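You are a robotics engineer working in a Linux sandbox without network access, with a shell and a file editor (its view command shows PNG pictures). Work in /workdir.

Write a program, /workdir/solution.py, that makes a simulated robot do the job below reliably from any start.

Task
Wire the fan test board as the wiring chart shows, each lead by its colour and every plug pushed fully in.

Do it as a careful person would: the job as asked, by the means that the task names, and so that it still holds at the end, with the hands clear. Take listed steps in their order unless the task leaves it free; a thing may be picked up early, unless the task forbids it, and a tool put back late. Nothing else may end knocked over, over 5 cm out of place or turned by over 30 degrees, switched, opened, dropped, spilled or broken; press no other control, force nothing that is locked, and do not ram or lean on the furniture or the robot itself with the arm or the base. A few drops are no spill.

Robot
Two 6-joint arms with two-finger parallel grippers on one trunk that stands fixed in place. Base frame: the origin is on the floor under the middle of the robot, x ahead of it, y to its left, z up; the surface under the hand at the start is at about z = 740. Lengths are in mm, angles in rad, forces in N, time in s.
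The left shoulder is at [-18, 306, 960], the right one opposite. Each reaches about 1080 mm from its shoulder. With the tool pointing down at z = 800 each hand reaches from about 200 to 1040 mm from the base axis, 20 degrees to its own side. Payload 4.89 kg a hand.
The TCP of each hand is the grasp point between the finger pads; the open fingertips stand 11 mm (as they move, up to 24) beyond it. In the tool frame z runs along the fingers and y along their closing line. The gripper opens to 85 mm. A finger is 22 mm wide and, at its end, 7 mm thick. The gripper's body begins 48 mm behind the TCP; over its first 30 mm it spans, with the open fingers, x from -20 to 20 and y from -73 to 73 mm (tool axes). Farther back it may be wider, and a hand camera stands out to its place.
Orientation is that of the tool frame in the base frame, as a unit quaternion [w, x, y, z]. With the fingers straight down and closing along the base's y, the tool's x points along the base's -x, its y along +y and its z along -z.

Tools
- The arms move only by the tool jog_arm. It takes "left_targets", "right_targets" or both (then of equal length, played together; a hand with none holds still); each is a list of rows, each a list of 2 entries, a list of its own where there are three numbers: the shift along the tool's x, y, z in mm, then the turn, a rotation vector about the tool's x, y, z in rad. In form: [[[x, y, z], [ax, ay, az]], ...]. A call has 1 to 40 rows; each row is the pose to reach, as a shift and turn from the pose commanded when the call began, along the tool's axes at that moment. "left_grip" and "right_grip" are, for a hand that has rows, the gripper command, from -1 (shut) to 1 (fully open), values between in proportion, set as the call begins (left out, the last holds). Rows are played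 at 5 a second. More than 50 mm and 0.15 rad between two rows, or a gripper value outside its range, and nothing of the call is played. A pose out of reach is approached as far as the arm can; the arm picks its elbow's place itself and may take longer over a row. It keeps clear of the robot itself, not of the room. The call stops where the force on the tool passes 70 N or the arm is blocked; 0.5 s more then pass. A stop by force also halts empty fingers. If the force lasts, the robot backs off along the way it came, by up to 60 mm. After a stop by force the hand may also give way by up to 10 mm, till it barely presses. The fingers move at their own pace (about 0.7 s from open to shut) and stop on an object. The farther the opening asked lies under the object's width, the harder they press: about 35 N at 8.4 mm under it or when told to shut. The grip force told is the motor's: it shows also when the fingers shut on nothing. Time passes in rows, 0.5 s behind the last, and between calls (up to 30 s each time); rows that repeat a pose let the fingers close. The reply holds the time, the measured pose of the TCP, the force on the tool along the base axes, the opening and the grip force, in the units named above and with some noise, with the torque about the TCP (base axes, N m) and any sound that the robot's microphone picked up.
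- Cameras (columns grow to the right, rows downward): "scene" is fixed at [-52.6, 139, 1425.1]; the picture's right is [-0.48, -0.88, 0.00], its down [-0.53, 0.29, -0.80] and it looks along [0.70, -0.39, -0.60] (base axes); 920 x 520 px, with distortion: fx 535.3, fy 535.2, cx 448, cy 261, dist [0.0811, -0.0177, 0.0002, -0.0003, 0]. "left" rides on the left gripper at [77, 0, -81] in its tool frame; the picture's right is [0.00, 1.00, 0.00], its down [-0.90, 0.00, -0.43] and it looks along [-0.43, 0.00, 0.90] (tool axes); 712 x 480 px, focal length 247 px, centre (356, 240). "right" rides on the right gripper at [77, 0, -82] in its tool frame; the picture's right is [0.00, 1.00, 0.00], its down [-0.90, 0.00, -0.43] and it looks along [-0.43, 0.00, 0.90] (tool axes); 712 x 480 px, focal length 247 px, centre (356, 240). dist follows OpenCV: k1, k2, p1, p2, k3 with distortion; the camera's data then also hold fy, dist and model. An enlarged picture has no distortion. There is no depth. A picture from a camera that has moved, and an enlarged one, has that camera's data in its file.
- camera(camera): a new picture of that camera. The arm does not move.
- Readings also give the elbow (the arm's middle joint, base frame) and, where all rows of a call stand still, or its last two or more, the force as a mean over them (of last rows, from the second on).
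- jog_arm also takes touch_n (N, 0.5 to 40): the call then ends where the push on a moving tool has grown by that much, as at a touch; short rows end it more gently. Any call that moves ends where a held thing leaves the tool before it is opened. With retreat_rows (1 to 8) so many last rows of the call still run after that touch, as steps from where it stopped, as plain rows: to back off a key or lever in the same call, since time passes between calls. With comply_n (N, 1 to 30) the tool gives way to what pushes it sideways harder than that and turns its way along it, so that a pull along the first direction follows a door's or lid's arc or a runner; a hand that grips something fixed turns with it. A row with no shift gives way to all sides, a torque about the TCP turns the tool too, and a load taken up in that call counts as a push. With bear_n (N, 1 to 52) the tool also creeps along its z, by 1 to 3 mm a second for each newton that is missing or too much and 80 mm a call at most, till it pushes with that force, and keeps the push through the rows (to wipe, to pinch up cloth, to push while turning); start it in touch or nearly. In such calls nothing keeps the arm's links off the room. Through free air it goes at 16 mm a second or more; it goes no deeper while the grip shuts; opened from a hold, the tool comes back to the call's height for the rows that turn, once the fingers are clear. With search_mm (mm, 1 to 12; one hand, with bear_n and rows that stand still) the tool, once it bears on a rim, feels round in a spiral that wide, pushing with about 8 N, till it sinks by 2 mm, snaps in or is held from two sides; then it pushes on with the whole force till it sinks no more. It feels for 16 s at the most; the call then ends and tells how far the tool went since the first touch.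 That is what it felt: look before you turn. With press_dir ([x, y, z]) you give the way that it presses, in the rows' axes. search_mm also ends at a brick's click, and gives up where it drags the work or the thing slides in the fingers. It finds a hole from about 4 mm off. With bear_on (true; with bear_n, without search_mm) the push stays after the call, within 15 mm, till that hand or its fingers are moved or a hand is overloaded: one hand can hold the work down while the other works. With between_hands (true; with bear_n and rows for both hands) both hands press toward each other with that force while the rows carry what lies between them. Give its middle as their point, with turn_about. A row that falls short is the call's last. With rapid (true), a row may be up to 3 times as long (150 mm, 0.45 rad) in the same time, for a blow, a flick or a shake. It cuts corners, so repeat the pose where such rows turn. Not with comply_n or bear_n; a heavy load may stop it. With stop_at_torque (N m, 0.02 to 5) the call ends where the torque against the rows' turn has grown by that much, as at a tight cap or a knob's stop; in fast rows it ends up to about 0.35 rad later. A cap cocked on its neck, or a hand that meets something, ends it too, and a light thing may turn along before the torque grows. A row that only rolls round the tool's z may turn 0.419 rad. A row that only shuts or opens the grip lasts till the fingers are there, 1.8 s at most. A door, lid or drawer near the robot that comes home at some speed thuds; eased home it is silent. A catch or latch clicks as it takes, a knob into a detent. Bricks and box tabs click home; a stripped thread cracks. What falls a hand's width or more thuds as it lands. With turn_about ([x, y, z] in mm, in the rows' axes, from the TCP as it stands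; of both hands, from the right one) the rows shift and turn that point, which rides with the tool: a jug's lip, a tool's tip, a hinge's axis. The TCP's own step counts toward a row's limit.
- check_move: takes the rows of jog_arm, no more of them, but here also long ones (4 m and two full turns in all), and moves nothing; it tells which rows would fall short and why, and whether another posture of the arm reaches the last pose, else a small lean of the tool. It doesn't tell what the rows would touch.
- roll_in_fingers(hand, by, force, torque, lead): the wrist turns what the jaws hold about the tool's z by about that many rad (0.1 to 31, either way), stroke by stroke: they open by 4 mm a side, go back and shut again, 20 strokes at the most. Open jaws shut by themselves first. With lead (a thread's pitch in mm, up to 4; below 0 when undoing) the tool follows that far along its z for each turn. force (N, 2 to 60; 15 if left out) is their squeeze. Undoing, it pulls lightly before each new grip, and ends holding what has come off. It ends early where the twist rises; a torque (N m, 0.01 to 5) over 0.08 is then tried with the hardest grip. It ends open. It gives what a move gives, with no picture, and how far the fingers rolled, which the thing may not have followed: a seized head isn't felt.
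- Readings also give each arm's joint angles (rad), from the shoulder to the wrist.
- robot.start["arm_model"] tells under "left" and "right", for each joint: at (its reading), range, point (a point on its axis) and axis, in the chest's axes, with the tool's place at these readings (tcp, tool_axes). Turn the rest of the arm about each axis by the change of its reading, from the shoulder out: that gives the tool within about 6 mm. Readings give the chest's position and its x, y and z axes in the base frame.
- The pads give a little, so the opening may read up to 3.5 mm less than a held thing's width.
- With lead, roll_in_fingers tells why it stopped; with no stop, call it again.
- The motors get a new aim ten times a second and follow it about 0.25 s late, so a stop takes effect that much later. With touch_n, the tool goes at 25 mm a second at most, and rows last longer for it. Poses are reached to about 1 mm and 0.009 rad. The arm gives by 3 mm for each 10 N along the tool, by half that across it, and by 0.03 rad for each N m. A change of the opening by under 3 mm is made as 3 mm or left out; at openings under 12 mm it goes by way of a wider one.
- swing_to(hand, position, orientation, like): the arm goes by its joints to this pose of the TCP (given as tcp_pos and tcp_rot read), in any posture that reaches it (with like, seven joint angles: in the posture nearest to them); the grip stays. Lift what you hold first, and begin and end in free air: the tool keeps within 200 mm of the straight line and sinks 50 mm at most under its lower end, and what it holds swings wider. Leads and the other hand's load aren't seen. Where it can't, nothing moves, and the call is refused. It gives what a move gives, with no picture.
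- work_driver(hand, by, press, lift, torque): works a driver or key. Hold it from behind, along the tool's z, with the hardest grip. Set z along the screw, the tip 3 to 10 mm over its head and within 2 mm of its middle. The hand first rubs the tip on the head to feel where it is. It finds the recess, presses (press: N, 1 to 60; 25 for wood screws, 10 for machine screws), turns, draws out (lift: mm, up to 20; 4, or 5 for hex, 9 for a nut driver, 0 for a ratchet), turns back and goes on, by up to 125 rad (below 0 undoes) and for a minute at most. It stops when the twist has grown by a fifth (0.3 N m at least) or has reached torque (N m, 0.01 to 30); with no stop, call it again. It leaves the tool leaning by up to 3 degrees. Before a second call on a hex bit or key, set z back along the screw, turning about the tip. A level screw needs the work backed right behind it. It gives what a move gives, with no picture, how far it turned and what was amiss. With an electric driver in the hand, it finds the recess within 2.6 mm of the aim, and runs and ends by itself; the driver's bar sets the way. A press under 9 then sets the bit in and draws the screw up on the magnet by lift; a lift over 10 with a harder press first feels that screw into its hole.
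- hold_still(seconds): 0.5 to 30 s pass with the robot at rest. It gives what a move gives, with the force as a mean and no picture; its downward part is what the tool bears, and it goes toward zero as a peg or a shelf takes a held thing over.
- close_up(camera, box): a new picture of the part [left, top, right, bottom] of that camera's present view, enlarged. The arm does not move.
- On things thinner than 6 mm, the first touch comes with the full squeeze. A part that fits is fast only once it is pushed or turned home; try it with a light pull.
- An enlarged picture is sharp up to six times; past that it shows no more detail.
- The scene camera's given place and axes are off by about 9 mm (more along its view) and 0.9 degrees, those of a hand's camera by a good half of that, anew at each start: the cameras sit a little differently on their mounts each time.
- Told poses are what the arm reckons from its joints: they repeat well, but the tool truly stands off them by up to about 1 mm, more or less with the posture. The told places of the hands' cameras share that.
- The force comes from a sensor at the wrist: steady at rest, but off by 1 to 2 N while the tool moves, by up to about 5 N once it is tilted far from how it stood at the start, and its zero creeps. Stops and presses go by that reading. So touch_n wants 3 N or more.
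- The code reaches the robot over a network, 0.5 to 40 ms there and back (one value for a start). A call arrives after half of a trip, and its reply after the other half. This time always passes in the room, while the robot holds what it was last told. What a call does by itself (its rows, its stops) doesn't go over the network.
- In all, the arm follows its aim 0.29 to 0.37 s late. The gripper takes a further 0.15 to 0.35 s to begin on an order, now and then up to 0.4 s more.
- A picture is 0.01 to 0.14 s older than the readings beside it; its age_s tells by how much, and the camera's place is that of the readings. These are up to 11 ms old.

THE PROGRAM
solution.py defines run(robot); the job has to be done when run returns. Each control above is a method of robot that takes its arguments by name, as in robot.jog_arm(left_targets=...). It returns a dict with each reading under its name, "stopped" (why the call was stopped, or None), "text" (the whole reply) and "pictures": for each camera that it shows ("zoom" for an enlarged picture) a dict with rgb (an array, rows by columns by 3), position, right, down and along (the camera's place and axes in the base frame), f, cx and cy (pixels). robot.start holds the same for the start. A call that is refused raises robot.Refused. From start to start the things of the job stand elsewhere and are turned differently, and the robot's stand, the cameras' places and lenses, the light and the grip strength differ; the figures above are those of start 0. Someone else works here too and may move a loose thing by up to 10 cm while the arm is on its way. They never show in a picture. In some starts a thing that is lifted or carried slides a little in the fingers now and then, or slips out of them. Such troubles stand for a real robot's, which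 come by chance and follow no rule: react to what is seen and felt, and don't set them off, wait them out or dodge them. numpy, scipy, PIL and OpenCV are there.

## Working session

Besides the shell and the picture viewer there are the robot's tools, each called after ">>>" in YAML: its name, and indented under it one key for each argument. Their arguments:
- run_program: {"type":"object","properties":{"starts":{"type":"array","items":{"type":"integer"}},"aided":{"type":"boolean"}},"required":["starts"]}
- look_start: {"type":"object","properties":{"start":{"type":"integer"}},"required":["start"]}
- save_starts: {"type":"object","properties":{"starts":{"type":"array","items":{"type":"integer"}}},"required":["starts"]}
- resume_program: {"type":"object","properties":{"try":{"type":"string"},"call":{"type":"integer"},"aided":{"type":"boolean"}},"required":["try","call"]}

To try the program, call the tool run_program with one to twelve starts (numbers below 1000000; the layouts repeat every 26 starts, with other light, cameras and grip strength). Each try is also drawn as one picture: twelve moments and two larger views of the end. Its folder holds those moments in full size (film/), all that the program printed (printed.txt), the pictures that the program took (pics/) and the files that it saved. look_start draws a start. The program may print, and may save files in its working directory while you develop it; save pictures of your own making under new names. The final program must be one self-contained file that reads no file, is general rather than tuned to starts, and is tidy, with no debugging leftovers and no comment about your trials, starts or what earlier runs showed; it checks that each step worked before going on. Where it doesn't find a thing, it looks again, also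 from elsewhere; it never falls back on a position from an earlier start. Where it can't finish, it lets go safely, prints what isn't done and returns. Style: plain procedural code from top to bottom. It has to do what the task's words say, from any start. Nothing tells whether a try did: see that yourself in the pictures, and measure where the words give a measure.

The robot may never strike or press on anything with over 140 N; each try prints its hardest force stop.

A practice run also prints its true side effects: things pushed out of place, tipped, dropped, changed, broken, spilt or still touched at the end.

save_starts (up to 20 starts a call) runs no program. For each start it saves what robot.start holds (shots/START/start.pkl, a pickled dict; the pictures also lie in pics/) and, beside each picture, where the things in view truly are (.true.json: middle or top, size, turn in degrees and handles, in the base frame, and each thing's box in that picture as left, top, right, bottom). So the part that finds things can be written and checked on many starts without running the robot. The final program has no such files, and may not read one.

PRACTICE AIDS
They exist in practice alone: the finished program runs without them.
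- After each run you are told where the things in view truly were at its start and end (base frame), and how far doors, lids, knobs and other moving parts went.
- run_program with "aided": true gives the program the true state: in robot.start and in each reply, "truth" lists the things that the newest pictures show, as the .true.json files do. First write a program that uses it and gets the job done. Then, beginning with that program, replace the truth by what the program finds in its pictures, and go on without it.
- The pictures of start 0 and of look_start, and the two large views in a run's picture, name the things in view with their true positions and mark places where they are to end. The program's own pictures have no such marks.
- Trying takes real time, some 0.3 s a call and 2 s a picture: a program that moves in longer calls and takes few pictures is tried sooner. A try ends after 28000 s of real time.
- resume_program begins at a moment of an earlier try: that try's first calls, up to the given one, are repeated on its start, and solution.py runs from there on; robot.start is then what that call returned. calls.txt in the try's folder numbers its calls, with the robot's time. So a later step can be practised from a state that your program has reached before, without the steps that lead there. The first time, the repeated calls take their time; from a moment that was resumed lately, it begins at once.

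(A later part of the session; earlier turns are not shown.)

```bash
cd /workdir; cat src/e_act.py
```

```text
# ---------------------------------------------------------------- taking hold

def hand_at(corner, rotation, height):
    """The pose that has the fingers' lowest corner over this place, at this height."""
    lowest = [np.copysign(FINGER_HALF_WIDTH, -rotation[2, 0]), 0, FINGER_REACH]
    return frame(np.array([*corner, height]) - rotation @ lowest, rotation)


def footprint(pose, opening):
    """Places on the bench that the open fingers come down on, or have between them."""
    half = opening / 2 + FINGER_THICKNESS + 1
    x, y = np.meshgrid(np.arange(-13, 14.0), np.arange(-half, half + 0.1))
    end = apply(pose, np.stack([x, y, np.full_like(x, FINGER_REACH)], -1))
    return (end - pose[:3, 2] * np.maximum(8 - end[..., 2:], 0) / -pose[2, 2])[..., :2]


def backed_off(pose, by):
    return shifted(pose, -by * pose[:3, 2])


def above(pose):
    """Where the hand begins to come down to a pose by the bench."""
    return shifted(backed_off(pose, 60), [0, 0, 25])


def come_down(job, arm, pose, opening):
    """Lower the open fingers to a pose by the bench. Returns whether nothing was under them."""
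    if not travel(job, arm, above(pose), backed_off(pose, 35), opening=opening):
        return False
    if move(job, arm, pose, step=5, touch_n=3.5):
        return True
    here = tool_pose(job, arm)
    move(job, arm, shifted(here, [0, 0, 1]))
    return here[2, 3] - pose[2, 3] < 4.5


def shut(job, arm):
    """Shut the fingers. Returns the width of what they hold."""
    move(job, arm, opening=0, settle=3)
    return opening_of(job, arm)


def let_go(job, arm, opening=20):
    """Open the fingers a little and draw the hand back along them."""
    move(job, arm, opening=opening, settle=2)
    move(job, arm, backed_off(tool_pose(job, arm), 60), step=25)


def set_down(job, arm, level):
    """Lower the hand to this level, or till something touches, and leave what it holds there."""
    here = tool_pose(job, arm)
    move(job, arm, shifted(here, [0, 0, level - here[2, 3]]), step=5, touch_n=4)
    let_go(job, arm)


# ---------------------------------------------------------------- plugging in

def plug_grip(at, heading, hold, back=13.5):
    """The hand on a lying plug, held in the attitude that it would have on one that points at the board."""
    return hand_at(at - back * forward(heading)[:2], turn("z", heading) @ hold, 1.0)


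def tip_in_tool(grip, at, heading):
    """Where the pin's tip is in the tool's frame once the fingers have centred the plug."""
    tip = [*(at + PIN_TIP * forward(heading)[:2]), PLUG_WIDTH / 2]
    return apply(np.linalg.inv(grip), tip) * [1, 0, 1]


def pin_at(place, tip, rotation):
    """The pose in this attitude that has the held plug's tip at this place."""
    return frame(place - rotation @ tip, rotation)


def carry_poses(grip, tip, socket, rotation):
    """The hand's way from the grip, over the seated plugs, to just before the socket."""
    u = SOCKETS[socket]
    start = apply(grip, tip)
    places = [[u + np.clip(start[0] - u, -40, 40), -40, CARRY_Z],
              [u, -PIN_GAP - 2, CARRY_Z - 8], [u, -PIN_GAP, SOCKET_Z]]
    out = min(-75 - grip[1, 3], 0)
    return [shifted(grip, [0, 0, 18]), shifted(grip, [0, out, CARRY_Z - start[2]]),
            *(pin_at(place, tip, rotation) for place in places)]


def grip_options(plan, colour, plug, socket):
    """Ways to take this plug to this socket without catching another lead."""
    clutter = clutter_map(plan, colour, plug)
    options = []
    for tilt, back, opening in product((0.35, 0.22, 0.5), (13.5, 17, 11, 9), (24, 18)):
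        places = footprint(plug_grip(plug.at, plug.heading, attitude(0, tilt), back), opening)
        apart = outside_plug(places - plug.at, plug.heading, plug.slant) > 2.5
        caught = np.maximum(read_map(plan, clutter, places),
                            apart * read_map(plan, plan.masks[colour], places)).sum()
        cost = caught / 20 + abs(tilt - 0.35) + abs(back - 13.5) / 20 + 0.2 * (opening < 24)
        for flip, roll in product(FLIPS, ROLLS) if caught < 20 else ():
            hold = attitude(0, tilt, flip)
            grip, rotation = plug_grip(plug.at, plug.heading, hold, back), turn("y", roll) @ hold
            way = carry_poses(grip, tip_in_tool(grip, plug.at, plug.heading), socket, rotation)
            poses = [above(grip), grip, *way[1:], shifted(way[-1], [0, PIN_GAP + PIN_LENGTH, 0])]
            options.append(option(cost + abs(roll) + 0.1 * flip, poses, plug=plug, socket=socket,
                                  grip=grip, rotation=rotation, opening=opening))
    return options


def press(job, arm, by):
    """Aim this much farther into the board. Returns how far the hand really went."""
    before = tool_pose(job, arm)[1, 3]
    move(job, arm, shifted(np.linalg.inv(arm.board) @ arm.aim, [0, by, 0]), step=4, settle=1)
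    return tool_pose(job, arm)[1, 3] - before


def ease_off(job, arm):
    move(job, arm, tool_pose(job, arm))


def press_till_snap(job, arm, mouth):
    """Push the held plug on, step by step. Returns whether it snapped home.

    A plug that jams askew, once the hand has passed the level at which its pin enters the
    socket's mouth, is let go for a moment, so that the socket can straighten it.
    """
    limits = [24, 32, PUSH_LIMIT]
    for _ in range(20):
        if job.snapped or opening_of(job, arm) < 6:
            break
        if -tool_force(job, arm)[1] > limits[0]:
            limits.pop(0)
            if not limits:
                break
            if tool_pose(job, arm)[1, 3] > mouth + 4.5:
                ease_off(job, arm)
                move(job, arm, opening=16, settle=2)
                shut(job, arm)
        press(job, arm, 4)
    ease_off(job, arm)
    return job.snapped


def push_home(job, arm):
    """Bring the held plug into the socket before it, feeling for the hole if it meets the rim."""
    job.snapped = False
    start = tool_pose(job, arm)
    move(job, arm, shifted(start, [0, PIN_GAP + PIN_LENGTH + 4, 0]), step=3, touch_n=4)
    blocked = not job.snapped and press(job, arm, 8) < 2.5
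    if blocked and tool_pose(job, arm)[1, 3] - start[1, 3] < PIN_GAP + 7:
        ease_off(job, arm)
        move(job, arm, settle=9, bear_n=12, search_mm=6, press_dir=tool_pose(job, arm)[1, :3].tolist())
        arm.aim = measured_pose(job.reading, arm.name)
        if "sank" not in job.reading["text"]:
            return job.snapped
    return press_till_snap(job, arm, start[1, 3] + PIN_GAP)


def plug_in(job, arm, choice):
    """Pick a plug up and push it into its socket, else lay it back. Returns whether it is seated."""
    if not come_down(job, arm, choice.grip, choice.opening) or abs(shut(job, arm) - PLUG_WIDTH) > 1.5:
        job.failed.append(choice.grip)
        let_go(job, arm, choice.opening)
        return False
    grip = tool_pose(job, arm)
    tip = tip_in_tool(grip, choice.plug.at, choice.plug.heading)
    way = carry_poses(grip, tip, choice.socket, choice.rotation)
    if move(job, arm, *way, step=10, touch_n=PULL_LIMIT):
        if push_home(job, arm):
            let_go(job, arm)
            return True
        move(job, arm, way[-1], step=5)
    job.failed.append(choice.poses[-1])
    if opening_of(job, arm) > 2:
        here = tool_pose(job, arm)
        raised = shifted(here, [0, min(way[-3][1, 3] - here[1, 3], 0), way[1][2, 3] - here[2, 3]])
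        move(job, arm, raised, way[1], step=10, touch_n=PULL_LIMIT)
        set_down(job, arm, grip[2, 3] + 1)
    else:
        let_go(job, arm)
    return False


def seat_options(socket, out):
    """Ways to take hold of a plug that stands so far out of this socket, and to push it home."""
    options = []
    for tilt, flip, roll in product((0.35, 0.22, 0.5), FLIPS, ROLLS):
        hold = attitude(0, tilt, flip)
        tip = tip_in_tool(plug_grip(np.zeros(2), 0, hold), np.zeros(2), 0)
        home = pin_at([SOCKETS[socket], PIN_LENGTH, SOCKET_Z], tip, turn("y", roll) @ hold)
        grip = shifted(home, [0, -out, 0])
        options.append(option(abs(tilt - 0.35) + abs(roll) + 0.1 * flip, [above(grip), grip, home]))
    return options


def press_again(job, socket, out):
    """Take hold of a plug that stands out of its socket and push it home."""
    choice = easiest(job, seat_options(socket, out))
    if choice is None or not take_over(job, choice.arm):
        return False
    job.snapped = False
    if come_down(job, job.arm, choice.poses[1], 20) and abs(shut(job, job.arm) - PLUG_WIDTH) < 5:
        press_till_snap(job, job.arm, choice.poses[2][1, 3] - PIN_LENGTH)
    let_go(job, job.arm)
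    return job.snapped


# ---------------------------------------------------------------- moving a lead by its cord

def heading_of(way):
    return np.arctan2(-way[..., 0], way[..., 1])


def seats_of(job, colour):
    """Where this lead's cord leaves its seated plugs."""
    return [np.array([SOCKETS[socket], SLEEVE_END - BODY_HALF, SOCKET_Z])
            for socket in CHART[colour] if socket in job.seated]


def loose_cords(job, colour):
    """The cord from each loose plug on, as places, headings and lengths from that plug's sleeve.

    Where no plug is to be seen, the cord is followed from its seated end, or else from its far bend.
    """
    plan = job.bench
    cords = [[(*point, 5 * k + 5) for k, point in enumerate(cord_of(plan, colour, plug))]
             for plug in plan.plugs[colour]]
    if cords:
        return cords
    for seat in seats_of(job, colour):
        starts = [seat[:2] + [du, -10] - 46 * slant_at(plan, seat[:2] - [0, 30]) for du in (0, -6, 6)]
        cord = max((trace_cord(plan, colour, start, 0.0) for start in starts), key=len)
        return [[(at, heading + np.pi, CORD_LENGTH - 5 * k) for k, (at, heading) in enumerate(cord)
                 if k > 28][::-1]]
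    for bend in np.argwhere(cv2.blur(plan.masks[colour], (9, 9)) > 0.35)[:1]:
        cords = [trace_cord(plan, colour, plan.corner + bend[::-1], way) for way in (-1.6, 1.6)]
    return [[(*point, CORD_LENGTH / 2) for point in cord[:12]] for cord in cords]


def pinch_options(job, colour):
    """Ways to pinch the cord: by its middle if both ends are loose, else close behind the plug."""
    plan = job.bench
    others = clutter_map(plan, colour)
    wanted = 15 if seats_of(job, colour) else CORD_LENGTH / 2
    options = []
    for cord in loose_cords(job, colour):
        for k in range(2, len(cord), 2):
            at, heading, length = cord[k]
            if at[1] < BENCH_D[0] + 10 or length > CORD_LENGTH * 0.6:
                break
            stretch = np.array([point[0] for point in cord[max(k - 7, 0):k + 8]]) - plan.corner
            own = cv2.polylines(np.zeros_like(others), [stretch.round().astype(np.int32)], False, 1, 11)
            clutter = np.maximum(others, plan.masks[colour] * (1 - own))
            chord = cord[0][0] - at + 20 * forward(cord[0][1])[:2]
            at = at - 4 * slant_at(plan, at)
            for skew, tilt in product((0, 0.6, -0.6), (0.1, 0.4, -0.4, 0.7, -0.7, 0.95, -0.95)):
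                corner = at - np.sign(tilt) * (2 + 8 * (abs(tilt) < 0.2)) * forward(heading + skew)[:2]
                poses = [hand_at(corner, attitude(heading + skew, tilt, flip), -1.0) for flip in FLIPS]
                opening = 24 if skew else 18
                caught = read_map(plan, clutter, footprint(poses[0], opening)).sum()
                cost = caught / 15 + abs(length - wanted) / 100 + 0.6 * abs(tilt) + abs(skew)
                options += [option(cost, [above(pose), pose], at=at, length=length, opening=opening,
                                   heading=heading_of(chord)) for pose in poses]
    return options


def spots_for(job, colour, pinch):
    """Where a pinched lead's plugs may be laid, and which way pointing; the best first, with their costs."""
    plan = job.bench
    free = (clutter_map(plan, colour) < 0.5) & plan.known
    room = cv2.distanceTransform(free.astype(np.uint8), cv2.DIST_L2, 3)
    u, d, headings = (grid.ravel() for grid in np.meshgrid(
        np.arange(-100, 621, 20.0), np.arange(-290, -89, 20.0), np.radians(np.arange(-180, 180, 30))))
    spots, ways = np.stack([u, d], 1), np.stack([-np.sin(headings), np.cos(headings)], 1)
    reach = pinch.length - SLEEVE_END
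    ends = spots - reach * ways
    across = np.stack([ways[:, 1], -ways[:, 0]], 1)
    seats = seats_of(job, colour)
    pair = not seats and pinch.length > 130
    plugs = spots[:, None] + across[:, None] * ([[-28], [0], [28]] if pair else [[0]])
    track = spots[:, None] - ways[:, None] * np.linspace(0, reach + 15, 8)[:, None]
    on_bench = track[..., 1] > BENCH_D[0]
    gaps = read_map(plan, room, plugs).min(1)
    costs = (np.maximum(32 - gaps, 0) / 6 + np.maximum(70 - gaps, 0) / 100
             + (on_bench * np.maximum(16 + 28 * pair - read_map(plan, room, track), 0)).mean(1) / 10
             + np.linalg.norm(spots - pinch.at - reach * forward(pinch.heading)[:2], axis=1) / 500
             + 0.3 * np.abs(wrap(headings - pinch.heading)))
    if not seats:
        costs += 0.8 * np.abs(headings) + np.abs(u - np.mean(span(colour))) / 250
    if not seats or encloses_others(colour):
        costs += np.maximum(d - OPEN_D + 25, 0) / (100 if seats else 25)
    costs += np.maximum(-260 - d, 0) / 60
    allowed = (ends[:, 1] > (-470 if pair else -320)) & (ends[:, 1] < -75)
    allowed &= (ends[:, 0] > BENCH_U[0] + 30) & (ends[:, 0] < BENCH_U[1] - 30)
    for seat in seats:
        allowed &= np.linalg.norm(ends - seat[:2], axis=1) < CORD_LENGTH - pinch.length - 35
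    best = [k for k in np.argsort(costs) if allowed[k]][:150]
    if not best:
        return []
    grips = [plug_grip(spots[k], headings[k], attitude(0, 0.35, flip)) for k in best for flip in FLIPS]
    costs[best] += np.minimum(strain(job.arm, grips, in_the_way(job))[0].reshape(-1, 2).min(1), 3)
    return [(costs[k], spots[k], headings[k]) for k in sorted(best, key=costs.__getitem__)[:40]]


def laying_options(job, colour, pinch):
    """Ways to lift a pinched lead till its plugs hang free, and to lay it out again elsewhere."""
    reach = pinch.length - SLEEVE_END
    grip = pinch.poses[1]
    options = []
    for cost, spot, heading in spots_for(job, colour, pinch):
        way = forward(heading)
        spin = turn("z", heading - pinch.heading)
        laid = frame([*spot, 0] - reach * way - spin @ [*pinch.at, 0], spin) @ grip
        for share, slant in ((1, 0), (1, 0.5), (1, 1), (0.5, 0), (0.5, 1), (0.15, 1)):
            height = share * (reach + 45)
            hung = shifted(laid, max(share * reach - 20, 15) * way + [0, 0, height])
            lifted = shifted(grip, [*(slant * (hung - grip)[:2, 3]), height])
            if all(np.linalg.norm(pose[:3, 3] - [0, 0, 20] - seat) < CORD_LENGTH - pinch.length - 10
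                   for seat in seats_of(job, colour) for pose in (lifted, hung)):
                poses = [*pinch.poses, lifted, hung, shifted(laid, 15 * way + [0, 0, 12]),
                         shifted(laid, [0, 0, 8])]
                options.append(option(pinch.cost + cost + 1.5 * (1 - share) + 0.4 * slant, poses,
                                      opening=pinch.opening, spot=spot, heading=heading,
                                      length=pinch.length, share=share))
    return options


def spread_out(pinches):
    """The best few pinches that differ in their place or in the hand's attitude."""
    kept = []
    for pinch in pinches:
        if len(kept) < 6 and all(np.abs((pinch.poses[0] - other.poses[0])[:3] / [1, 1, 1, 30]).max() > 1
                                 for other in kept):
            kept.append(pinch)
    return kept


def lay_out(job, colour):
    """Lift a lead by its cord and lay its loose plugs in the open, clear of the others and in reach."""
    pinch = easiest(job, pinch_options(job, colour))
    if pinch is None or not take_over(job, pinch.arm):
        return
    arm = job.arm
    places = np.array([pinch.at, *(plug.at for plug in job.bench.plugs[colour])])
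    look_closer(job, (places.min(0) + places.max(0)) / 2, np.ptp(places, axis=0).max() / 2 + 50)
    options = [choice for pinch in spread_out(feasible(job, arm, pinch_options(job, colour)))
               for choice in laying_options(job, colour, pinch)]
    choice = confirmed(job, arm, feasible(job, arm, options))
    if choice is None:
        return
    _, grip, lifted, hung, *laying = choice.poses
    if not come_down(job, arm, grip, choice.opening) or not 0.3 < shut(job, arm) < 5.5:
        job.failed += [grip] * 4
        let_go(job, arm)
        return
    if move(job, arm, shifted(grip, [0, 0, 15]), lifted, hung, step=10, touch_n=PULL_LIMIT):
        move(job, arm, *laying, step=10, touch_n=PULL_LIMIT)
    set_down(job, arm, grip[2, 3] + 5)
```

```bash
cd /workdir; cat src/f_run.py src/z_dbg.py build.sh
```

```text
# ---------------------------------------------------------------- the job

def open_sockets(job, colour):
    return sorted((socket for socket in CHART[colour] if socket not in job.seated), key=SOCKETS.get)


def span(colour):
    return sorted(SOCKETS[socket] for socket in CHART[colour])


def encloses_others(colour):
    first, last = span(colour)
    return any(first < u < last for u in SOCKETS.values())


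def check_row(job, sockets):
    """Look down on these sockets: note which hold their plug, and push home any that stands out."""
    colours = {socket: colour for colour in CHART for socket in CHART[colour]}
    plan = empty_map((-70, 580), (-130, 30), SOCKET_Z)
    standing_out = {}
    for first, last in ((-20, 175), (175, 365), (365, 530)):
        group = [socket for socket in sockets if first < SOCKETS[socket] < last]
        if group:
            overlook(job, job.arm, np.array([(first + last) / 2, -40, SOCKET_Z]), 330, [0], [0])
            scan(job, job.arm, plan, (first - 30, last + 30), (-110, 10), OBSTACLES)
        for socket in group:
            out = plug_stands_out(plan, colours[socket], socket)
            job.seated.discard(socket)
            if out is not None and out < 3:
                job.seated.add(socket)
            elif out is not None:
                standing_out[socket] = out
    for socket, out in standing_out.items():
        if press_again(job, socket, out):
            job.seated.add(socket)


def look_for(job, colour):
    """If a loose plug of this lead is missing from the map, look for it from elsewhere."""
    places = [(u, -90) for u in span(colour)] + [(-100, -20), (610, -20), (250, -130), (0, -250),
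                                                 (250, -260), (520, -250)]
    ends = [cord[0][0] for cord in loose_cords(job, colour) if cord]
    for at in ends + places[:2 if ends else None]:
        if len(job.bench.plugs[colour]) == len(open_sockets(job, colour)):
            return
        look_closer(job, at, 150)
    if len(job.bench.plugs[colour]) < len(open_sockets(job, colour)):
        check_row(job, open_sockets(job, colour))


def plugging_options(job, colour):
    """Ways to seat one of this lead's loose plugs.

    The two ends stay uncrossed, and the one goes first that opens the cord's loop on its way:
    that leaves the other end lying where it is.
    """
    sockets = open_sockets(job, colour)
    plugs = sorted(job.bench.plugs[colour], key=lambda plug: plug.at[0])
    options = []
    for (rank, plug), socket in product(enumerate(plugs), sockets):
        extra = 0
        if len(plugs) == 2:
            opened = (SOCKETS[socket] - plugs[1 - rank].at[0]) * (1 if rank else -1)
            extra = 1.5 * (socket != sockets[rank]) + abs(opened - 210) / 100
        for choice in grip_options(job.bench, colour, plug, socket):
            choice.cost += extra
            options.append(choice)
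    return options


def seat_one(job, colour):
    """Seat one plug of this lead. Returns None if none can be picked up as it lies, else whether it is in."""
    choice = easiest(job, plugging_options(job, colour))
    if choice is None or not take_over(job, choice.arm):
        return None
    look_closer(job, choice.plug.at - 25 * forward(choice.plug.heading)[:2])
    near = [plug for plug in job.bench.plugs[colour] if np.linalg.norm(plug.at - choice.plug.at) < 25]
    if not near:
        return False
    plug = min(near, key=lambda plug: np.linalg.norm(plug.at - choice.plug.at))
    choice = confirmed(job, job.arm, feasible(job, job.arm, grip_options(job.bench, colour, plug, choice.socket)))
    if choice is None:
        return None
    if plug_in(job, job.arm, choice):
        job.seated.add(choice.socket)
    return choice.socket in job.seated


def make_room(job, colour):
    """Lay back one lead that this lead would sweep or cover. Returns whether there was one.

    A lead that will span others is itself laid back, so that it comes over their loops
    from outside and is not dragged under them.
    """
    swept = span(colour) + [plug.at[0] for plug in job.bench.plugs[colour]]
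    for other in reversed(WORK_ORDER):
        if len(open_sockets(job, other)) < 2 or job.laid_back[other] >= 2:
            continue
        places = [plug.at for plug in job.bench.plugs[other]]
        if other == colour:
            move_it = encloses_others(colour) and any(
                d > OPEN_D or abs(u - np.mean(span(colour))) > 220 for u, d in places)
        else:
            move_it = any(d > OPEN_D and min(swept) - 45 < u < max(swept) + 15 for u, d in places)
        if move_it:
            job.laid_back[other] += 1
            lay_out(job, other)
            return True
    return False


def wire(job, colour):
    """Seat both plugs of a lead. It is laid out anew if it can't be picked up, or after two setbacks."""
    setbacks = 0
    for _ in range(ATTEMPTS):
        if not open_sockets(job, colour):
            return
        survey(job)
        if make_room(job, colour):
            continue
        look_for(job, colour)
        seated = seat_one(job, colour) if setbacks < 2 else None
        setbacks = setbacks + 1 if seated is False else 0
        if seated is None and open_sockets(job, colour):
            lay_out(job, colour)


def run(robot):
    job = SimpleNamespace(robot=robot, reading=robot.start, snapped=False, arm=None, seated=set(),
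                          bench=None, failed=[], laid_back=dict.fromkeys(CHART, 0),
                          arms=[make_arm(robot.start, name) for name in HANDS])
    if not find_board(job):
        print("Not done: the test board was not found, so no lead is wired.")
        return
    for _ in range(ROUNDS):
        for colour in WORK_ORDER:
            wire(job, colour)
        check_row(job, SOCKETS)
        if len(job.seated) == len(SOCKETS):
            break
    park(job, job.arm)
    missing = [f"{colour} in {socket}" for colour in CHART for socket in open_sockets(job, colour)]
    print("Not done: no plug " + ", ".join(missing) + "." if missing else "All 14 plugs are seated.")


# ======== DEBUG ========
import pickle as _pk, time as _tm, traceback as _tb
_log=open('log.txt','w'); _J={}; _n=[0]; _calls=[0]
def _L(*a):
    j=_J.get('job'); print('%6.1f'%(j.reading['time_s'] if j else 0),*a,file=_log,flush=True)
_r=lambda x,k=1: np.round(np.asarray(x,float),k).tolist()
def _pl(p): return None if p is None else '(%.0f %.0f h%d s%.2f)'%(*p.at,np.degrees(p.heading),p.score)
def _wrap(name,before=None,after=None):
    f=globals()[name]
    def g(*a,**k):
        if before: before(*a,**k)
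        r=f(*a,**k)
        if after: after(r,*a,**k)
        return r
    globals()[name]=g
class _Proxy:
    def __init__(s,robot): s._r=robot; s.start=robot.start; s.Refused=robot.Refused
    def __getattr__(s,n):
        f=getattr(s._r,n)
        def g(**k):
            _calls[0]+=1; r=f(**k)
            if n=='check_move' and 'every row is in reach' not in r['text']: _J['why']=r['text'].replace('\n',' ')[:150]
            return r
        return g
def _mv(r,job,arm,*t,**k):
    _J['job']=job
    if ('touch_n' in k or 'bear_n' in k or not r or k.get('opening')==0):
        T=tool_pose(job,arm); txt=job.reading['text']
        extra=[l for l in txt.split('\n') if not l.startswith(('left_','right_','time_s','chest','right joints','left joints'))]
        _L('   mv',arm.name[0],'ok' if r else 'STOP',{a:b for a,b in k.items() if a in('touch_n','bear_n','opening')},'at',_r(T[:3,3]),'to',_r(t[-1][:3,3]) if t else '', 'F',_r(tool_force(job,arm)),'op',opening_of(job,arm),' | '.join(extra)[:230])
_wrap('move',after=_mv)
def _pt(r,plan,view,tool,boxes):
    _n[0]+=1
    cv2.imwrite('w%03d.jpg'%_n[0],view.rgb[...,::-1],[1,97])
    v=SimpleNamespace(**vars(view)); v.rgb=None
    _pk.dump((vars(v),tool,boxes,plan.points[0,0,2]),open('w%03d.pkl'%_n[0],'wb'))
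_wrap('paint',after=_pt)
def _sv0(job):
    _pk.dump(({k:v for k,v in vars(job).items() if k not in('robot','reading','bench')},{k:{a:b for a,b in v.items() if a!='rgb'} for k,v in job.robot.start['pictures'].items()}),open('c%04d.pkl'%_calls[0],'wb')); _J['c']=_calls[0]
def _sv1(r,job):
    c=_J.pop('laid',None)
    if c: _L('   landed',[_pl(p) for p in job.bench.plugs[c]])
    _L('survey c%d w%d'%(_J['c'],_n[0]))
_wrap('survey',before=_sv0,after=_sv1)
_wrap('look_closer',after=lambda r,job,at,*a:_L(' closer',_r(at,0),'w',_n[0]))
_wrap('seat_one',before=lambda job,c:_L('SEAT',c,[_pl(p) for p in job.bench.plugs[c]]))
_wrap('take_over',after=lambda r,job,arm:_J.get('arm') is arm or (_J.update(arm=arm,job=job),_L('ARM',arm.name,r,_r(arm.board[:3,3]),_r(arm.camera_fix[:3,3]))))
def _pi(job,arm,c):
    R=c.rotation; _L(' plug_in',arm.name[0],_pl(c.plug),c.socket,'tilt %.2f roll %.2f'%(np.arcsin(R[1,2]),-np.arctan2(R[0,2],-R[2,2])),'flip' if R[1,0]>0 else '','op',c.opening,'cost %.2f'%c.cost)
_wrap('plug_in',before=_pi,after=lambda r,job,arm,c:_L(' SEATED' if r else ' FAILED',c.socket))
_wrap('lay_out',before=lambda job,c:(_J.update(laid=c),_L('LAY',c,[_pl(p) for p in job.bench.plugs[c]])))
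def _cf(r,job,arm,o):
    if r is None or r is not o[0]: _L('  unconfirmed',len(o),None if r is None else [x is r for x in o].index(True),_J.pop('why',''))
    if r is not None and hasattr(r,'spot'): _L('  lay l%d share %.2f to'%(r.length,r.share),_r(r.spot,0),'h%d cost %.2f'%(np.degrees(r.heading),r.cost))
_wrap('confirmed',after=_cf)
def _hand(job,arm):
    _J['h']=_J.get('h',0)+1
    z=job.robot.close_up(camera=arm.name,box=[296,260,416,340]); cv2.imwrite('h%03d.jpg'%_J['h'],z['pictures']['zoom']['rgb'][...,::-1],[1,95])
def _ph0(job,arm): _J['s']=tool_pose(job,arm); _J['pr']=[]; _hand(job,arm)
_wrap('press',after=lambda r,job,arm,by:_J.setdefault('pr',[]).append('%.1f/%d'%(tool_pose(job,arm)[1,3]-_J['s'][1,3]-PIN_GAP,-tool_force(job,arm)[1])) or _J.update(F=tool_force(job,arm)))
_wrap('push_home',before=_ph0,after=lambda r,job,arm:_L('  push',r,'h',_J['h'],' '.join(_J['pr']),'delta',_r(tool_pose(job,arm)[:3,3]-_J['s'][:3,3]-[0,PIN_GAP,0]),'F',_r(_J.get('F',0),0)))
_wrap('shut',after=lambda r,job,arm:_J.setdefault('pr',[]).append('R%.1f'%r))
_wrap('plug_stands_out',after=lambda r,plan,c,s:_J.setdefault('ins',[]).append(r if r is None else round(float(r),1)))
_wrap('check_row',after=lambda r,job,s:_L('ROW w',_n[0],_J.pop('ins',None)))
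_run=run
def run(robot):
    try: _run(_Proxy(robot))
    except Exception:
        _L(_tb.format_exc()); print(_tb.format_exc()[-600:])
    _L('END cpu %.0f'%_tm.process_time())
cd /workdir; cat src/[a-f]_*.py > lib.py; if [ "$1" = final ]; then cp lib.py solution.py; else cat lib.py src/z_dbg.py > solution.py; fi; python -c "import lib"
```

```bash
cd /workdir; sed -n '/moving a lead by its cord/,$p' old/src_012/e_act.py; cat ed.py lg.py vw.py t2.py
```

```text
def sub(f,a,b):
    f='src/'+f; s=open(f).read(); assert s.count(a)==1,(f,s.count(a),a); open(f,'w').write(s.replace(a,b))
def between(f,a,b,new):
    f='src/'+f; s=open(f).read(); i=s.index(a); j=s.index(b,i) if b else len(s); open(f,'w').write(s[:i]+new+s[j:])
import sys,re
f=sys.argv[1]; a=float(sys.argv[2]) if len(sys.argv)>2 else 0; b=float(sys.argv[3]) if len(sys.argv)>3 else 1e9
full=len(sys.argv)>4; sv=''; out=[]
for l in open(f'runs/{f}/log.txt'):
    try: t=float(l[:7])
    except: out.append(l.rstrip()); continue
    if not a<=t<=b: continue
    l=l.rstrip()
    if 'survey' in l and not full: sv=' '.join(l.split()[-2:]); continue
    if ' mv ' in l:
        if not full:
            if ' ok ' in l and "'opening': 0" not in l: continue
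            if "'opening': 0" in l and re.search(r'op (1[12]|[23])\.',l): continue
            if "'touch_n': 4}" in l or 'snap' in l: continue
            m=re.search(r"'touch_n': 3.5} at \[\S+ \S+ (\S+)\] to \[\S+ \S+ (\S+)\]",l)
            if m and float(m[1])-float(m[2])<2.2: continue
        l=re.sub(r'stopped in row \d+ \(\w+ hand\): ','',l)
        l=l.replace('the force on the tool changed by as much as was asked','TOUCH').replace('; the commanded pose now lies on the row\'s line, as far along as the tool got','').replace('; the commanded pose is now the measured one','').replace('it sank and bears again, or is held from two sides','SANK').replace(' tool went since the first touch','').replace('hand out of reach, approached as far as the arm can','OOR')
        l=re.sub(r"[{}']",'',l)
    elif not full and (' closer' in l or 'SEATED' in l): continue
    if ('SEAT ' in l or 'LAY ' in l) and not full: l+=' '+sv
    l=re.sub(r' +',' ',l).replace("'","")
    if not full:
        if 'SEAT ' in l: l=re.sub(r'\[.*\]',lambda m:'n%d'%m[0].count('('),l)
        if any(k in l for k in (' plug_in',' push ',' lay l',' landed')) and out:
            l=re.sub(r'^ ?[\d.]+ ','',l); l=re.sub(r' delta.*','',l) if 'push True' in l else l
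            out[-1]+=' | '+l.replace('plug_in ','').replace('tilt 0.35 ','').replace('roll -0.00 ','').replace('roll 0.00 ','').replace('op 24 ','').replace('push True ','ok '); continue
    out.append(l)
print('\n'.join(l[:260] for l in out))
import sys,pickle
from dbg import *
def load(run,n):
    v,tool,boxes,z=pickle.load(open(f'runs/{run}/w{n:03d}.pkl','rb'))
    v=SimpleNamespace(**v); v.rgb=cv2.imread(f'runs/{run}/w{n:03d}.jpg')[...,::-1].copy()
    return v,tool,boxes,z
def show(run,ns,ur=BENCH_U,dr=(-355,60),s=1,plugs=True):
    plan=None
    for n in ns:
        v,tool,boxes,z=load(run,n)
        if plan is None: plan=empty_map(BENCH_U,BENCH_D,z); raw=np.zeros(plan.known.shape+(3,),np.uint8)
        paint(plan,v,tool,boxes); rgb,seen=sample(v,plan.points); raw[seen]=rgb[seen]
    ps={c:find_plugs(plan,c) for c in CHART} if plugs else {}
    im=draw(plan,ps); raw=raw[::-1]
    sl=(slice(BENCH_D[1]-dr[1],BENCH_D[1]-dr[0]),slice(ur[0]-BENCH_U[0],ur[1]-BENCH_U[0]))
    return cv2.resize(np.hstack([raw[sl],im[sl]]),None,fx=s,fy=s),plan,ps
if __name__=='__main__':
    ims=[]
    for a in sys.argv[1:]:
        run,ns=a.split(':'); ims.append(show(run,[int(n) for n in ns.split(',')])[0])
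    cv2.imwrite('v/w.png',np.vstack(ims)[...,::-1])
from vw import *
import time,re,sys
class Fake:
    def check_move(s,**k): return {'text':'every row is in reach'}
def mkjob(start,board,seated=()):
    st=pickle.load(open(f'shots/{start}/start.pkl','rb'))
    job=SimpleNamespace(robot=Fake(),reading=st,snapped=False,seated=set(seated),failed=[],laid_back=dict.fromkeys(CHART,0),arms=[make_arm(st,n) for n in HANDS])
    for a in job.arms: a.board=board
    job.arm=job.arms[0]; return job
def setmap(job,run,ns):
    job.bench=empty_map(BENCH_U,BENCH_D,6)
    for n in ns: paint(job.bench,*load(run,n)[:3])
    note_plugs(job)
def tr(job,c):
    t=time.time(); ch=easiest(job,plugging_options(job,c)); print(c,'plug',ch and (ch.arm.name,ch.socket,round(ch.cost,2),ch.rotation[1,0]>0),'%.1fs'%(time.time()-t))
    t=time.time(); ps=spread_out(feasible(job,job.arm,pinch_options(job,c))); print('   pinches',[(p.length,round(p.cost,2)) for p in ps],'%.1fs'%(time.time()-t))
    o=feasible(job,job.arm,[x for p in ps for x in laying_options(job,c,p)]); r=confirmed(job,job.arm,o)
    print('   lay',len(o),r and (r.length,r.share,r.spot,round(np.degrees(r.heading)),round(r.cost,2)),'%.1fs'%(time.time()-t))
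if __name__=='__main__':
    job=mkjob(10,board_frame(984,-325,740.5,np.pi)); setmap(job,'012_start10',(1,2))
    for c in CHART: tr(job,c)
    job.seated={'SWITCH IN'}; setmap(job,'012_start10',(4,5)); tr(job,'brown')
    job.bench.plugs['brown']=[]; tr(job,'brown')
    job.bench.plugs['yellow']=[]; tr(job,'yellow')
```

```bash
cd /workdir; ls runs; for r in runs/013*; do echo $r; grep -E "LAY|lay l|landed" $r/log.txt | cut -c1-140; done
```

```text
003_start0
004_start0
005_start0
006_start0
007_start0
008_start10
008_start14
008_start16
008_start2
008_start5
008_start6
010_start2
010_start6
011_start2
012_start10
012_start2
012_start5
012_start6
013_start10
013_start14
013_start16
013_start2
013_start5
014_start2
015_start2
runs/013_start10
  26.1 LAY yellow ['(297 -122 h-9 s0.91)', '(250 -114 h-9 s0.86)']
  31.6   lay l155 share 1.00 to [320.0, -290.0] h0 cost 2.26
  75.2    landed []
 168.2 LAY green ['(381 -54 h2 s0.97)', '(333 -57 h2 s0.95)']
 173.5   lay l195 share 1.00 to [400.0, -230.0] h0 cost 1.04
 221.3    landed ['(431 -293 h15 s0.96)', '(392 -288 h-9 s0.95)']
 563.8 LAY yellow []
 566.5   lay l25 share 1.00 to [180.0, -270.0] h0 cost 2.69
 596.0    landed ['(166 -265 h22 s0.69)']
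 610.2 LAY yellow []
 613.0   lay l35 share 1.00 to [240.0, -250.0] h0 cost 2.36
 641.4    landed ['(206 -248 h14 s0.93)', '(234 -252 h-5 s0.89)']
 727.6 LAY yellow ['(233 -210 h-52 s0.72)', '(217 -244 h6 s0.67)']
 730.9   lay l145 share 1.00 to [180.0, -270.0] h0 cost 1.56
 773.3    landed ['(224 -261 h-9 s0.90)', '(151 -282 h25 s0.70)']
 819.0 LAY yellow ['(141 -221 h126 s0.96)']
 822.3   lay l65 share 1.00 to [300.0, -230.0] h119 cost 1.58
 857.5    landed ['(250 -166 h115 s0.88)']
 903.4 LAY white ['(-44 -82 h9 s0.98)', '(-91 -88 h9 s0.97)']
 909.1   lay l205 share 1.00 to [240.0, -230.0] h0 cost 1.92
 972.9    landed ['(288 -262 h-24 s0.98)', '(314 -281 h-15 s0.97)']
1031.1 LAY white ['(318 -279 h-20 s0.97)', '(254 -197 h-14 s0.97)']
1034.0   lay l135 share 1.00 to [220.0, -250.0] h0 cost 1.31
1073.0    landed ['(313 -266 h-25 s0.98)', '(205 -251 h15 s0.97)']
1140.5 LAY white ['(235 -259 h54 s0.98)', '(289 -254 h-10 s0.93)']
1143.7   lay l195 share 1.00 to [140.0, -250.0] h29 cost 1.50
1197.2    landed ['(216 -247 h-9 s0.95)', '(176 -281 h0 s0.94)']
runs/013_start14
  88.5 LAY yellow ['(286 -71 h-4 s0.86)', '(239 -67 h-5 s0.84)']
  92.7   lay l195 share 1.00 to [240.0, -230.0] h0 cost 1.06
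 138.5    landed ['(224 -255 h0 s0.87)', '(275 -265 h5 s0.87)']
 138.5 LAY green ['(375 -60 h22 s0.96)', '(419 -41 h21 s0.95)']
 143.5   lay l195 share 1.00 to [140.0, -250.0] h0 cost 2.61
 206.8    landed ['(99 -298 h15 s0.96)', '(146 -311 h24 s0.95)']
 355.6 LAY red ['(55 -127 h-29 s0.95)', '(14 -102 h-29 s0.94)']
 360.9   lay l195 share 1.00 to [0.0, -230.0] h0 cost 1.20
 409.0    landed ['(-10 -284 h-4 s0.96)', '(26 -305 h15 s0.95)']
 409.0 LAY green ['(99 -298 h15 s0.95)', '(146 -311 h24 s0.95)']
 412.4   lay l15 share 1.00 to [360.0, -250.0] h0 cost 2.88
 447.6    landed ['(169 -290 h43 s0.96)', '(361 -249 h-5 s0.95)']
 499.4 LAY green ['(243 -288 h109 s0.75)']
 502.9   lay l35 share 1.00 to [360.0, -250.0] h90 cost 0.62
 536.8    landed ['(360 -245 h99 s0.96)']
 579.5 LAY white ['(-55 -30 h-29 s0.97)', '(-96 -6 h-28 s0.97)']
 585.1   lay l135 share 1.00 to [160.0, -250.0] h0 cost 1.77
 635.8    landed ['(148 -265 h-4 s0.96)', '(67 -262 h34 s0.96)']
 759.4 LAY red ['(65 -289 h115 s0.79)']
 762.9   lay l15 share 1.00 to [-20.0, -250.0] h119 cost 0.30
 796.6    landed ['(12 -227 h104 s0.95)']
 851.0 LAY yellow ['(258 -251 h-4 s0.80)']
 853.5   lay l65 share 1.00 to [340.0, -230.0] h0 cost 2.23
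 887.8    landed ['(300 -213 h27 s0.91)', '(330 -228 h0 s0.76)']
 931.6 LAY yellow ['(230 -201 h-90 s0.81)']
 935.2   lay l25 share 1.00 to [320.0, -230.0] h-90 cost 1.32
 971.5    landed ['(310 -221 h-91 s0.94)']
1049.6 LAY white ['(143 -211 h-115 s0.96)']
1052.8   lay l55 share 1.00 to [60.0, -250.0] h-119 cost 0.69
1085.9    landed ['(62 -227 h-140 s0.97)']
1089.3 LAY white ['(62 -227 h-142 s0.96)']
1091.8   lay l15 share 1.00 to [0.0, -230.0] h-150 cost 0.23
1119.3    landed ['(4 -228 h-157 s0.96)']
1122.8 LAY white ['(5 -229 h-160 s0.96)']
1125.2   lay l45 share 1.00 to [-100.0, -250.0] h-150 cost 0.67
1157.7    landed ['(-108 -239 h139 s0.98)']
runs/013_start16
 103.1 LAY yellow ['(285 -83 h31 s0.96)', '(247 -113 h29 s0.92)']
 108.6   lay l145 share 1.00 to [220.0, -230.0] h0 cost 1.51
 152.8    landed ['(264 -214 h-4 s0.89)', '(235 -232 h-4 s0.88)']
 152.8 LAY green ['(334 -125 h15 s0.97)', '(381 -117 h9 s0.96)']
 158.3   lay l185 share 1.00 to [540.0, -230.0] h0 cost 1.57
 209.5    landed ['(494 -245 h11 s0.93)', '(557 -262 h18 s0.91)']
 346.6 LAY purple ['(603 17 h-20 s0.94)']
 352.1   lay l35 share 1.00 to [600.0, -90.0] h-29 cost 0.53
 383.0    landed ['(599 -89 h-50 s0.97)']
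 508.6 LAY red ['(44 -63 h21 s0.97)', '(-2 -77 h18 s0.96)']
 513.4   lay l165 share 1.00 to [160.0, -250.0] h0 cost 1.98
 558.2    landed ['(127 -254 h-4 s0.96)', '(178 -251 h-10 s0.95)']
 597.4 LAY red ['(98 -197 h52 s0.87)']
 601.1   lay l35 share 1.00 to [100.0, -250.0] h59 cost 0.57
 631.3    landed ['(100 -286 h108 s0.96)']
 763.9 LAY white ['(-65 -130 h10 s0.98)', '(-112 -139 h10 s0.98)']
 769.6   lay l205 share 1.00 to [160.0, -270.0] h29 cost 4.62
 830.2    landed ['(240 -292 h25 s0.98)', '(146 -296 h36 s0.96)']
runs/013_start2
  26.4 LAY red ['(71 -167 h28 s0.98)', '(29 -190 h27 s0.95)']
  31.8   lay l155 share 1.00 to [100.0, -250.0] h29 cost 2.25
  76.1    landed ['(75 -250 h24 s0.86)']
 146.7 LAY yellow ['(290 -76 h0 s0.88)', '(243 -75 h-4 s0.83)']
 151.6   lay l195 share 1.00 to [220.0, -250.0] h0 cost 0.82
 200.8    landed ['(173 -331 h62 s0.94)', '(260 -293 h0 s0.87)']
 200.8 LAY green ['(375 -118 h0 s0.97)', '(327 -118 h0 s0.96)']
 205.9   lay l195 share 1.00 to [400.0, -250.0] h0 cost 0.95
 254.7    landed ['(377 -281 h-4 s0.95)', '(414 -267 h0 s0.94)']
 431.0 LAY green ['(403 -264 h5 s0.93)', '(376 -281 h-4 s0.93)']
 434.8   lay l45 share 1.00 to [460.0, -250.0] h0 cost 2.11
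 465.5    landed ['(365 -271 h40 s0.97)', '(461 -249 h-13 s0.94)']
 551.2 LAY red ['(97 -252 h29 s0.98)', '(76 -251 h24 s0.93)']
 553.7   lay l45 share 1.00 to [160.0, -250.0] h29 cost 2.70
 585.1    landed ['(163 -249 h25 s0.95)', '(83 -247 h38 s0.95)']
 735.5 LAY red ['(124 -241 h95 s0.77)']
 738.2   lay l195 share 1.00 to [360.0, -250.0] h0 cost 2.01
 788.1    landed ['(338 -288 h10 s0.96)', '(314 -278 h21 s0.93)']
 788.1 LAY red ['(338 -288 h10 s0.96)', '(314 -278 h21 s0.93)']
 791.4   lay l35 share 1.00 to [160.0, -250.0] h0 cost 3.82
 831.2    landed ['(131 -254 h21 s0.94)', '(249 -221 h-18 s0.88)']
 973.2 LAY red ['(136 -227 h29 s0.94)', '(243 -200 h-39 s0.86)']
 977.2   lay l145 share 1.00 to [140.0, -250.0] h0 cost 1.88
1019.1    landed ['(153 -222 h22 s0.96)', '(104 -246 h24 s0.95)']
1019.1 LAY yellow ['(221 -261 h4 s0.79)', '(240 -264 h-13 s0.77)']
1022.6   lay l55 share 1.00 to [320.0, -230.0] h0 cost 3.25
1068.2    landed ['(349 -232 h-45 s0.96)', '(247 -227 h29 s0.85)']
1159.7 LAY white ['(-37 -51 h0 s0.99)', '(-85 -50 h0 s0.98)']
1164.8   lay l185 share 1.00 to [240.0, -250.0] h0 cost 1.99
1229.0    landed ['(307 -269 h-24 s0.98)', '(257 -271 h-20 s0.95)']
runs/013_start5
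  26.0 LAY red ['(21 -81 h24 s0.97)', '(65 -62 h24 s0.96)']
  31.3   lay l195 share 1.00 to [120.0, -250.0] h0 cost 1.51
  84.1    landed ['(147 -304 h-37 s0.94)', '(175 -342 h-74 s0.94)']
 154.5 LAY yellow ['(285 -124 h34 s0.95)', '(244 -141 h31 s0.91)']
 159.4   lay l195 share 1.00 to [260.0, -250.0] h0 cost 0.94
 210.5    landed ['(229 -278 h4 s0.90)', '(295 -301 h-9 s0.79)']
 210.5 LAY green ['(404 -143 h11 s0.96)', '(272 -279 h88 s0.84)']
 215.4   lay l145 share 1.00 to [380.0, -250.0] h0 cost 1.71
 234.4    landed ['(403 -143 h10 s0.95)', '(272 -279 h85 s0.82)']
 234.4 LAY green ['(403 -143 h10 s0.95)', '(272 -279 h85 s0.82)']
 239.2   lay l135 share 1.00 to [380.0, -250.0] h0 cost 1.79
 280.1    landed ['(394 -252 h-13 s0.94)', '(439 -257 h-13 s0.93)']
 280.1 LAY purple ['(514 -159 h0 s0.89)', '(464 -160 h4 s0.80)']
 284.9   lay l155 share 1.00 to [620.0, -250.0] h0 cost 2.04
 331.7    landed ['(528 -299 h40 s0.94)', '(566 -268 h44 s0.94)']
 769.8 LAY white ['(-85 -86 h-13 s0.97)', '(-39 -99 h-14 s0.97)']
 775.0   lay l155 share 1.00 to [180.0, -270.0] h0 cost 2.66
 824.0    landed ['(125 -246 h9 s0.97)', '(211 -260 h-5 s0.96)']
```

```bash
cd /workdir; ls old old/src_012; grep -n "^def " old/src_012/e_act.py; sed -n '/^def trail/,$p' old/src_012/e_act.py; cat dbg.py | head -40
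```

```text
old:
src_012

old/src_012:
a_head.py
b_arm.py
c_cam.py
d_see.py
e_act.py
f_run.py
z_dbg.py
3:def hand_at(corner, heading, tilt, height):
10:def footprint(pose, opening):
18:def backed_off(pose, by):
22:def come_down(job, arm, pose, opening):
33:def shut(job, arm):
39:def let_go(job, arm, opening=20):
45:def set_down(job, arm, level):
54:def plug_clutter(plan, colour, plug, places):
61:def plug_grip(at, heading, tilt=0.35, back=13.5):
65:def tip_in_tool(grip, at, heading):
71:def pin_at(place, tip, tilt, roll):
77:def carry_poses(grip, tip, socket, tilt, roll):
88:def grip_options(plan, colour, plug, socket):
103:def press(job, arm, by):
110:def ease_off(job, arm):
114:def press_till_snap(job, arm):
124:def push_home(job, arm):
139:def plug_in(job, arm, choice):
162:def seat_options(socket, out=0.0):
172:def press_again(job, socket, out):
187:def seats_of(job, colour):
193:def other_leads(plan, colour):
197:def pinch_options(job, colour, plugs):
225:def trail(plug, start, ends):
236:def haul_options(job, colour, plugs, pinch, arms):
273:def spread_out(pinches):
283:def draw_out(job, colour, plugs):
def trail(plug, start, ends):
    """Where a plug ends, and its heading, if its cord is drawn from one place to each of the ends."""
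    length = np.linalg.norm(plug.at - start) * 1.05
    at = np.tile(plug.at, (len(ends), 1))
    for part in np.linspace(0.05, 1, 20):
        hand = start + part * (ends - start)
        gap = at - hand
        at = hand + gap * np.minimum(1, length / (np.linalg.norm(gap, axis=1, keepdims=True) + 1e-6))
    return at, np.arctan2(-gap[:, 0], gap[:, 1])


def haul_options(job, colour, plugs, pinch, arms):
    """Ways to draw a pinched cord so that its plugs end in the open, where these arms reach them."""
    plan = job.bench
    room = cv2.distanceTransform((other_leads(plan, colour) < 0.5).astype(np.uint8), cv2.DIST_L2, 3)
    ends = np.array([pinch.at + distance * forward(way)[:2] for distance in range(30, 330, 25)
                     for way in np.radians(np.arange(0, 360, 15))])
    allowed = (ends > [-150, -460]).all(1) & (ends < [650, -80]).all(1)
    for seat in seats_of(job, colour):
        allowed &= np.linalg.norm(ends - seat, axis=1) < CORD_LENGTH - pinch.length - 25
    ends = ends[allowed]
    if not len(ends):
        return []
    costs = np.linalg.norm(ends - pinch.at, axis=1) / 400
    middle = np.mean([SOCKETS[socket] for socket in CHART[colour]])
    spins = 0
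    for plug in plugs:
        spots, headings = trail(plug, pinch.at, ends)
        grips = [plug_grip(spot, heading) for spot, heading in zip(spots, headings)]
        reach = np.min([strain(arm, grips, in_the_way(job)) for arm in arms], 0)
        beside = np.array([[0, 0], [-12, 0], [12, 0], [0, -40]])
        crowding = np.maximum(26 - read_map(plan, room, spots[:, None] + beside), 0).mean(1)
        costs += (np.minimum(reach, 3) + crowding / 12 + 0.3 * np.abs(headings)
                  + np.clip(spots[:, 1] - OPEN_D + 25, 0, 150) / 35 + np.maximum(-275 - spots[:, 1], 0) / 10
                  + np.abs(spots[:, 0] - middle) / 600
                  + 3 * (np.linalg.norm(spots - plug.at, axis=1) < 20)) / len(plugs)
        gap = plug.at - pinch.at
        spins = spins + wrap(headings - np.arctan2(-gap[0], gap[1])) / len(plugs)
    options = []
    for k, part in product(np.argsort(costs)[:60], (1, 0.5, 0)):
        spin = turn("z", part * spins[k])
        moved = frame([*ends[k], 0] - spin @ [*pinch.at, 0], spin) @ pinch.poses[1]
        options.append(option(pinch.cost + costs[k] + 0.3 * (1 - part) * abs(spins[k]),
                              [*pinch.poses, shifted(moved, [0, 0, 20]), shifted(moved, [0, 0, 4])],
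                              opening=pinch.opening))
    return options


def spread_out(pinches):
    """The best few pinches that differ in their place or in the hand's attitude."""
    kept = []
    for pinch in pinches:
        if len(kept) < 4 and all(np.linalg.norm(pinch.poses[0][:3, 3] - other.poses[0][:3, 3]) > 30
                                 for other in kept):
            kept.append(pinch)
    return kept


def draw_out(job, colour, plugs):
    """Draw a lead's loose plugs by the cord into the open, clear of the other leads and in reach."""
    pinch = easiest(job, pinch_options(job, colour, plugs))
    if pinch is None:
        return
    take_over(job, pinch.arm)
    arm = job.arm
    places = np.array([pinch.at, *(plug.at for plug in plugs)])
    look_closer(job, (places.min(0) + places.max(0)) / 2, np.ptp(places, axis=0).max() / 2 + 50)
    plugs = find_plugs(job.bench, colour)[:len(plugs)]
    takers = [taker for taker in job.arms
              if all(feasible(job, taker, seat_options(socket)) for socket in open_sockets(job, colour))]
    options = [haul for pinch in spread_out(feasible(job, arm, pinch_options(job, colour, plugs)))
               for haul in haul_options(job, colour, plugs, pinch, takers or job.arms)]
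    haul = confirmed(job, arm, feasible(job, arm, options))
    if haul is None:
        return
    _, pinching, lifted, laid = haul.poses
    if come_down(job, arm, pinching, haul.opening) and 0.3 < shut(job, arm) < 8:
        move(job, arm, shifted(tool_pose(job, arm), [0, 0, 18]), lifted, step=10, touch_n=PULL_LIMIT)
        set_down(job, arm, laid[2, 3] + 2)
    else:
        let_go(job, arm)


import numpy as np,cv2
from lib import *
PAL={'red':(255,40,40),'brown':(150,90,40),'yellow':(255,230,0),'green':(0,200,60),'blue':(40,90,255),'purple':(190,60,230),'white':(255,255,255)}
def draw(plan,plugs={},cords=[]):
    im=np.zeros(plan.known.shape+(3,),np.float32)+plan.known[...,None]*45
    for n,m in plan.masks.items(): im=im*(1-m[...,None])+m[...,None]*np.array(PAL[n])
    im=np.ascontiguousarray(im.astype(np.uint8))
    for c in cords:
        for at,h in c: cv2.circle(im,tuple(np.round(at-plan.corner).astype(int).tolist()),1,(0,0,0),-1)
    for n,ps in plugs.items():
        for p in ps:
            a=p.at-plan.corner; cv2.line(im,tuple(np.round(a).astype(int).tolist()),tuple(np.round(a+30*forward(p.heading)[:2]).astype(int).tolist()),(0,255,255),1)
    im=np.ascontiguousarray(im[::-1])
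    for n,ps in plugs.items():
        for p in ps:
            a=p.at-plan.corner; cv2.putText(im,f'{n[0]}{p.score:.2f}',(int(a[0])-15,im.shape[0]-int(a[1])-32),0,.35,(0,255,255))
    return im
```

```bash
cd /workdir; python vw.py 013_start5:1,2 013_start16:1,2; python -c "
import cv2; print(cv2.imread('v/w.png').shape)"
```

```text
(830, 1760, 3)
```

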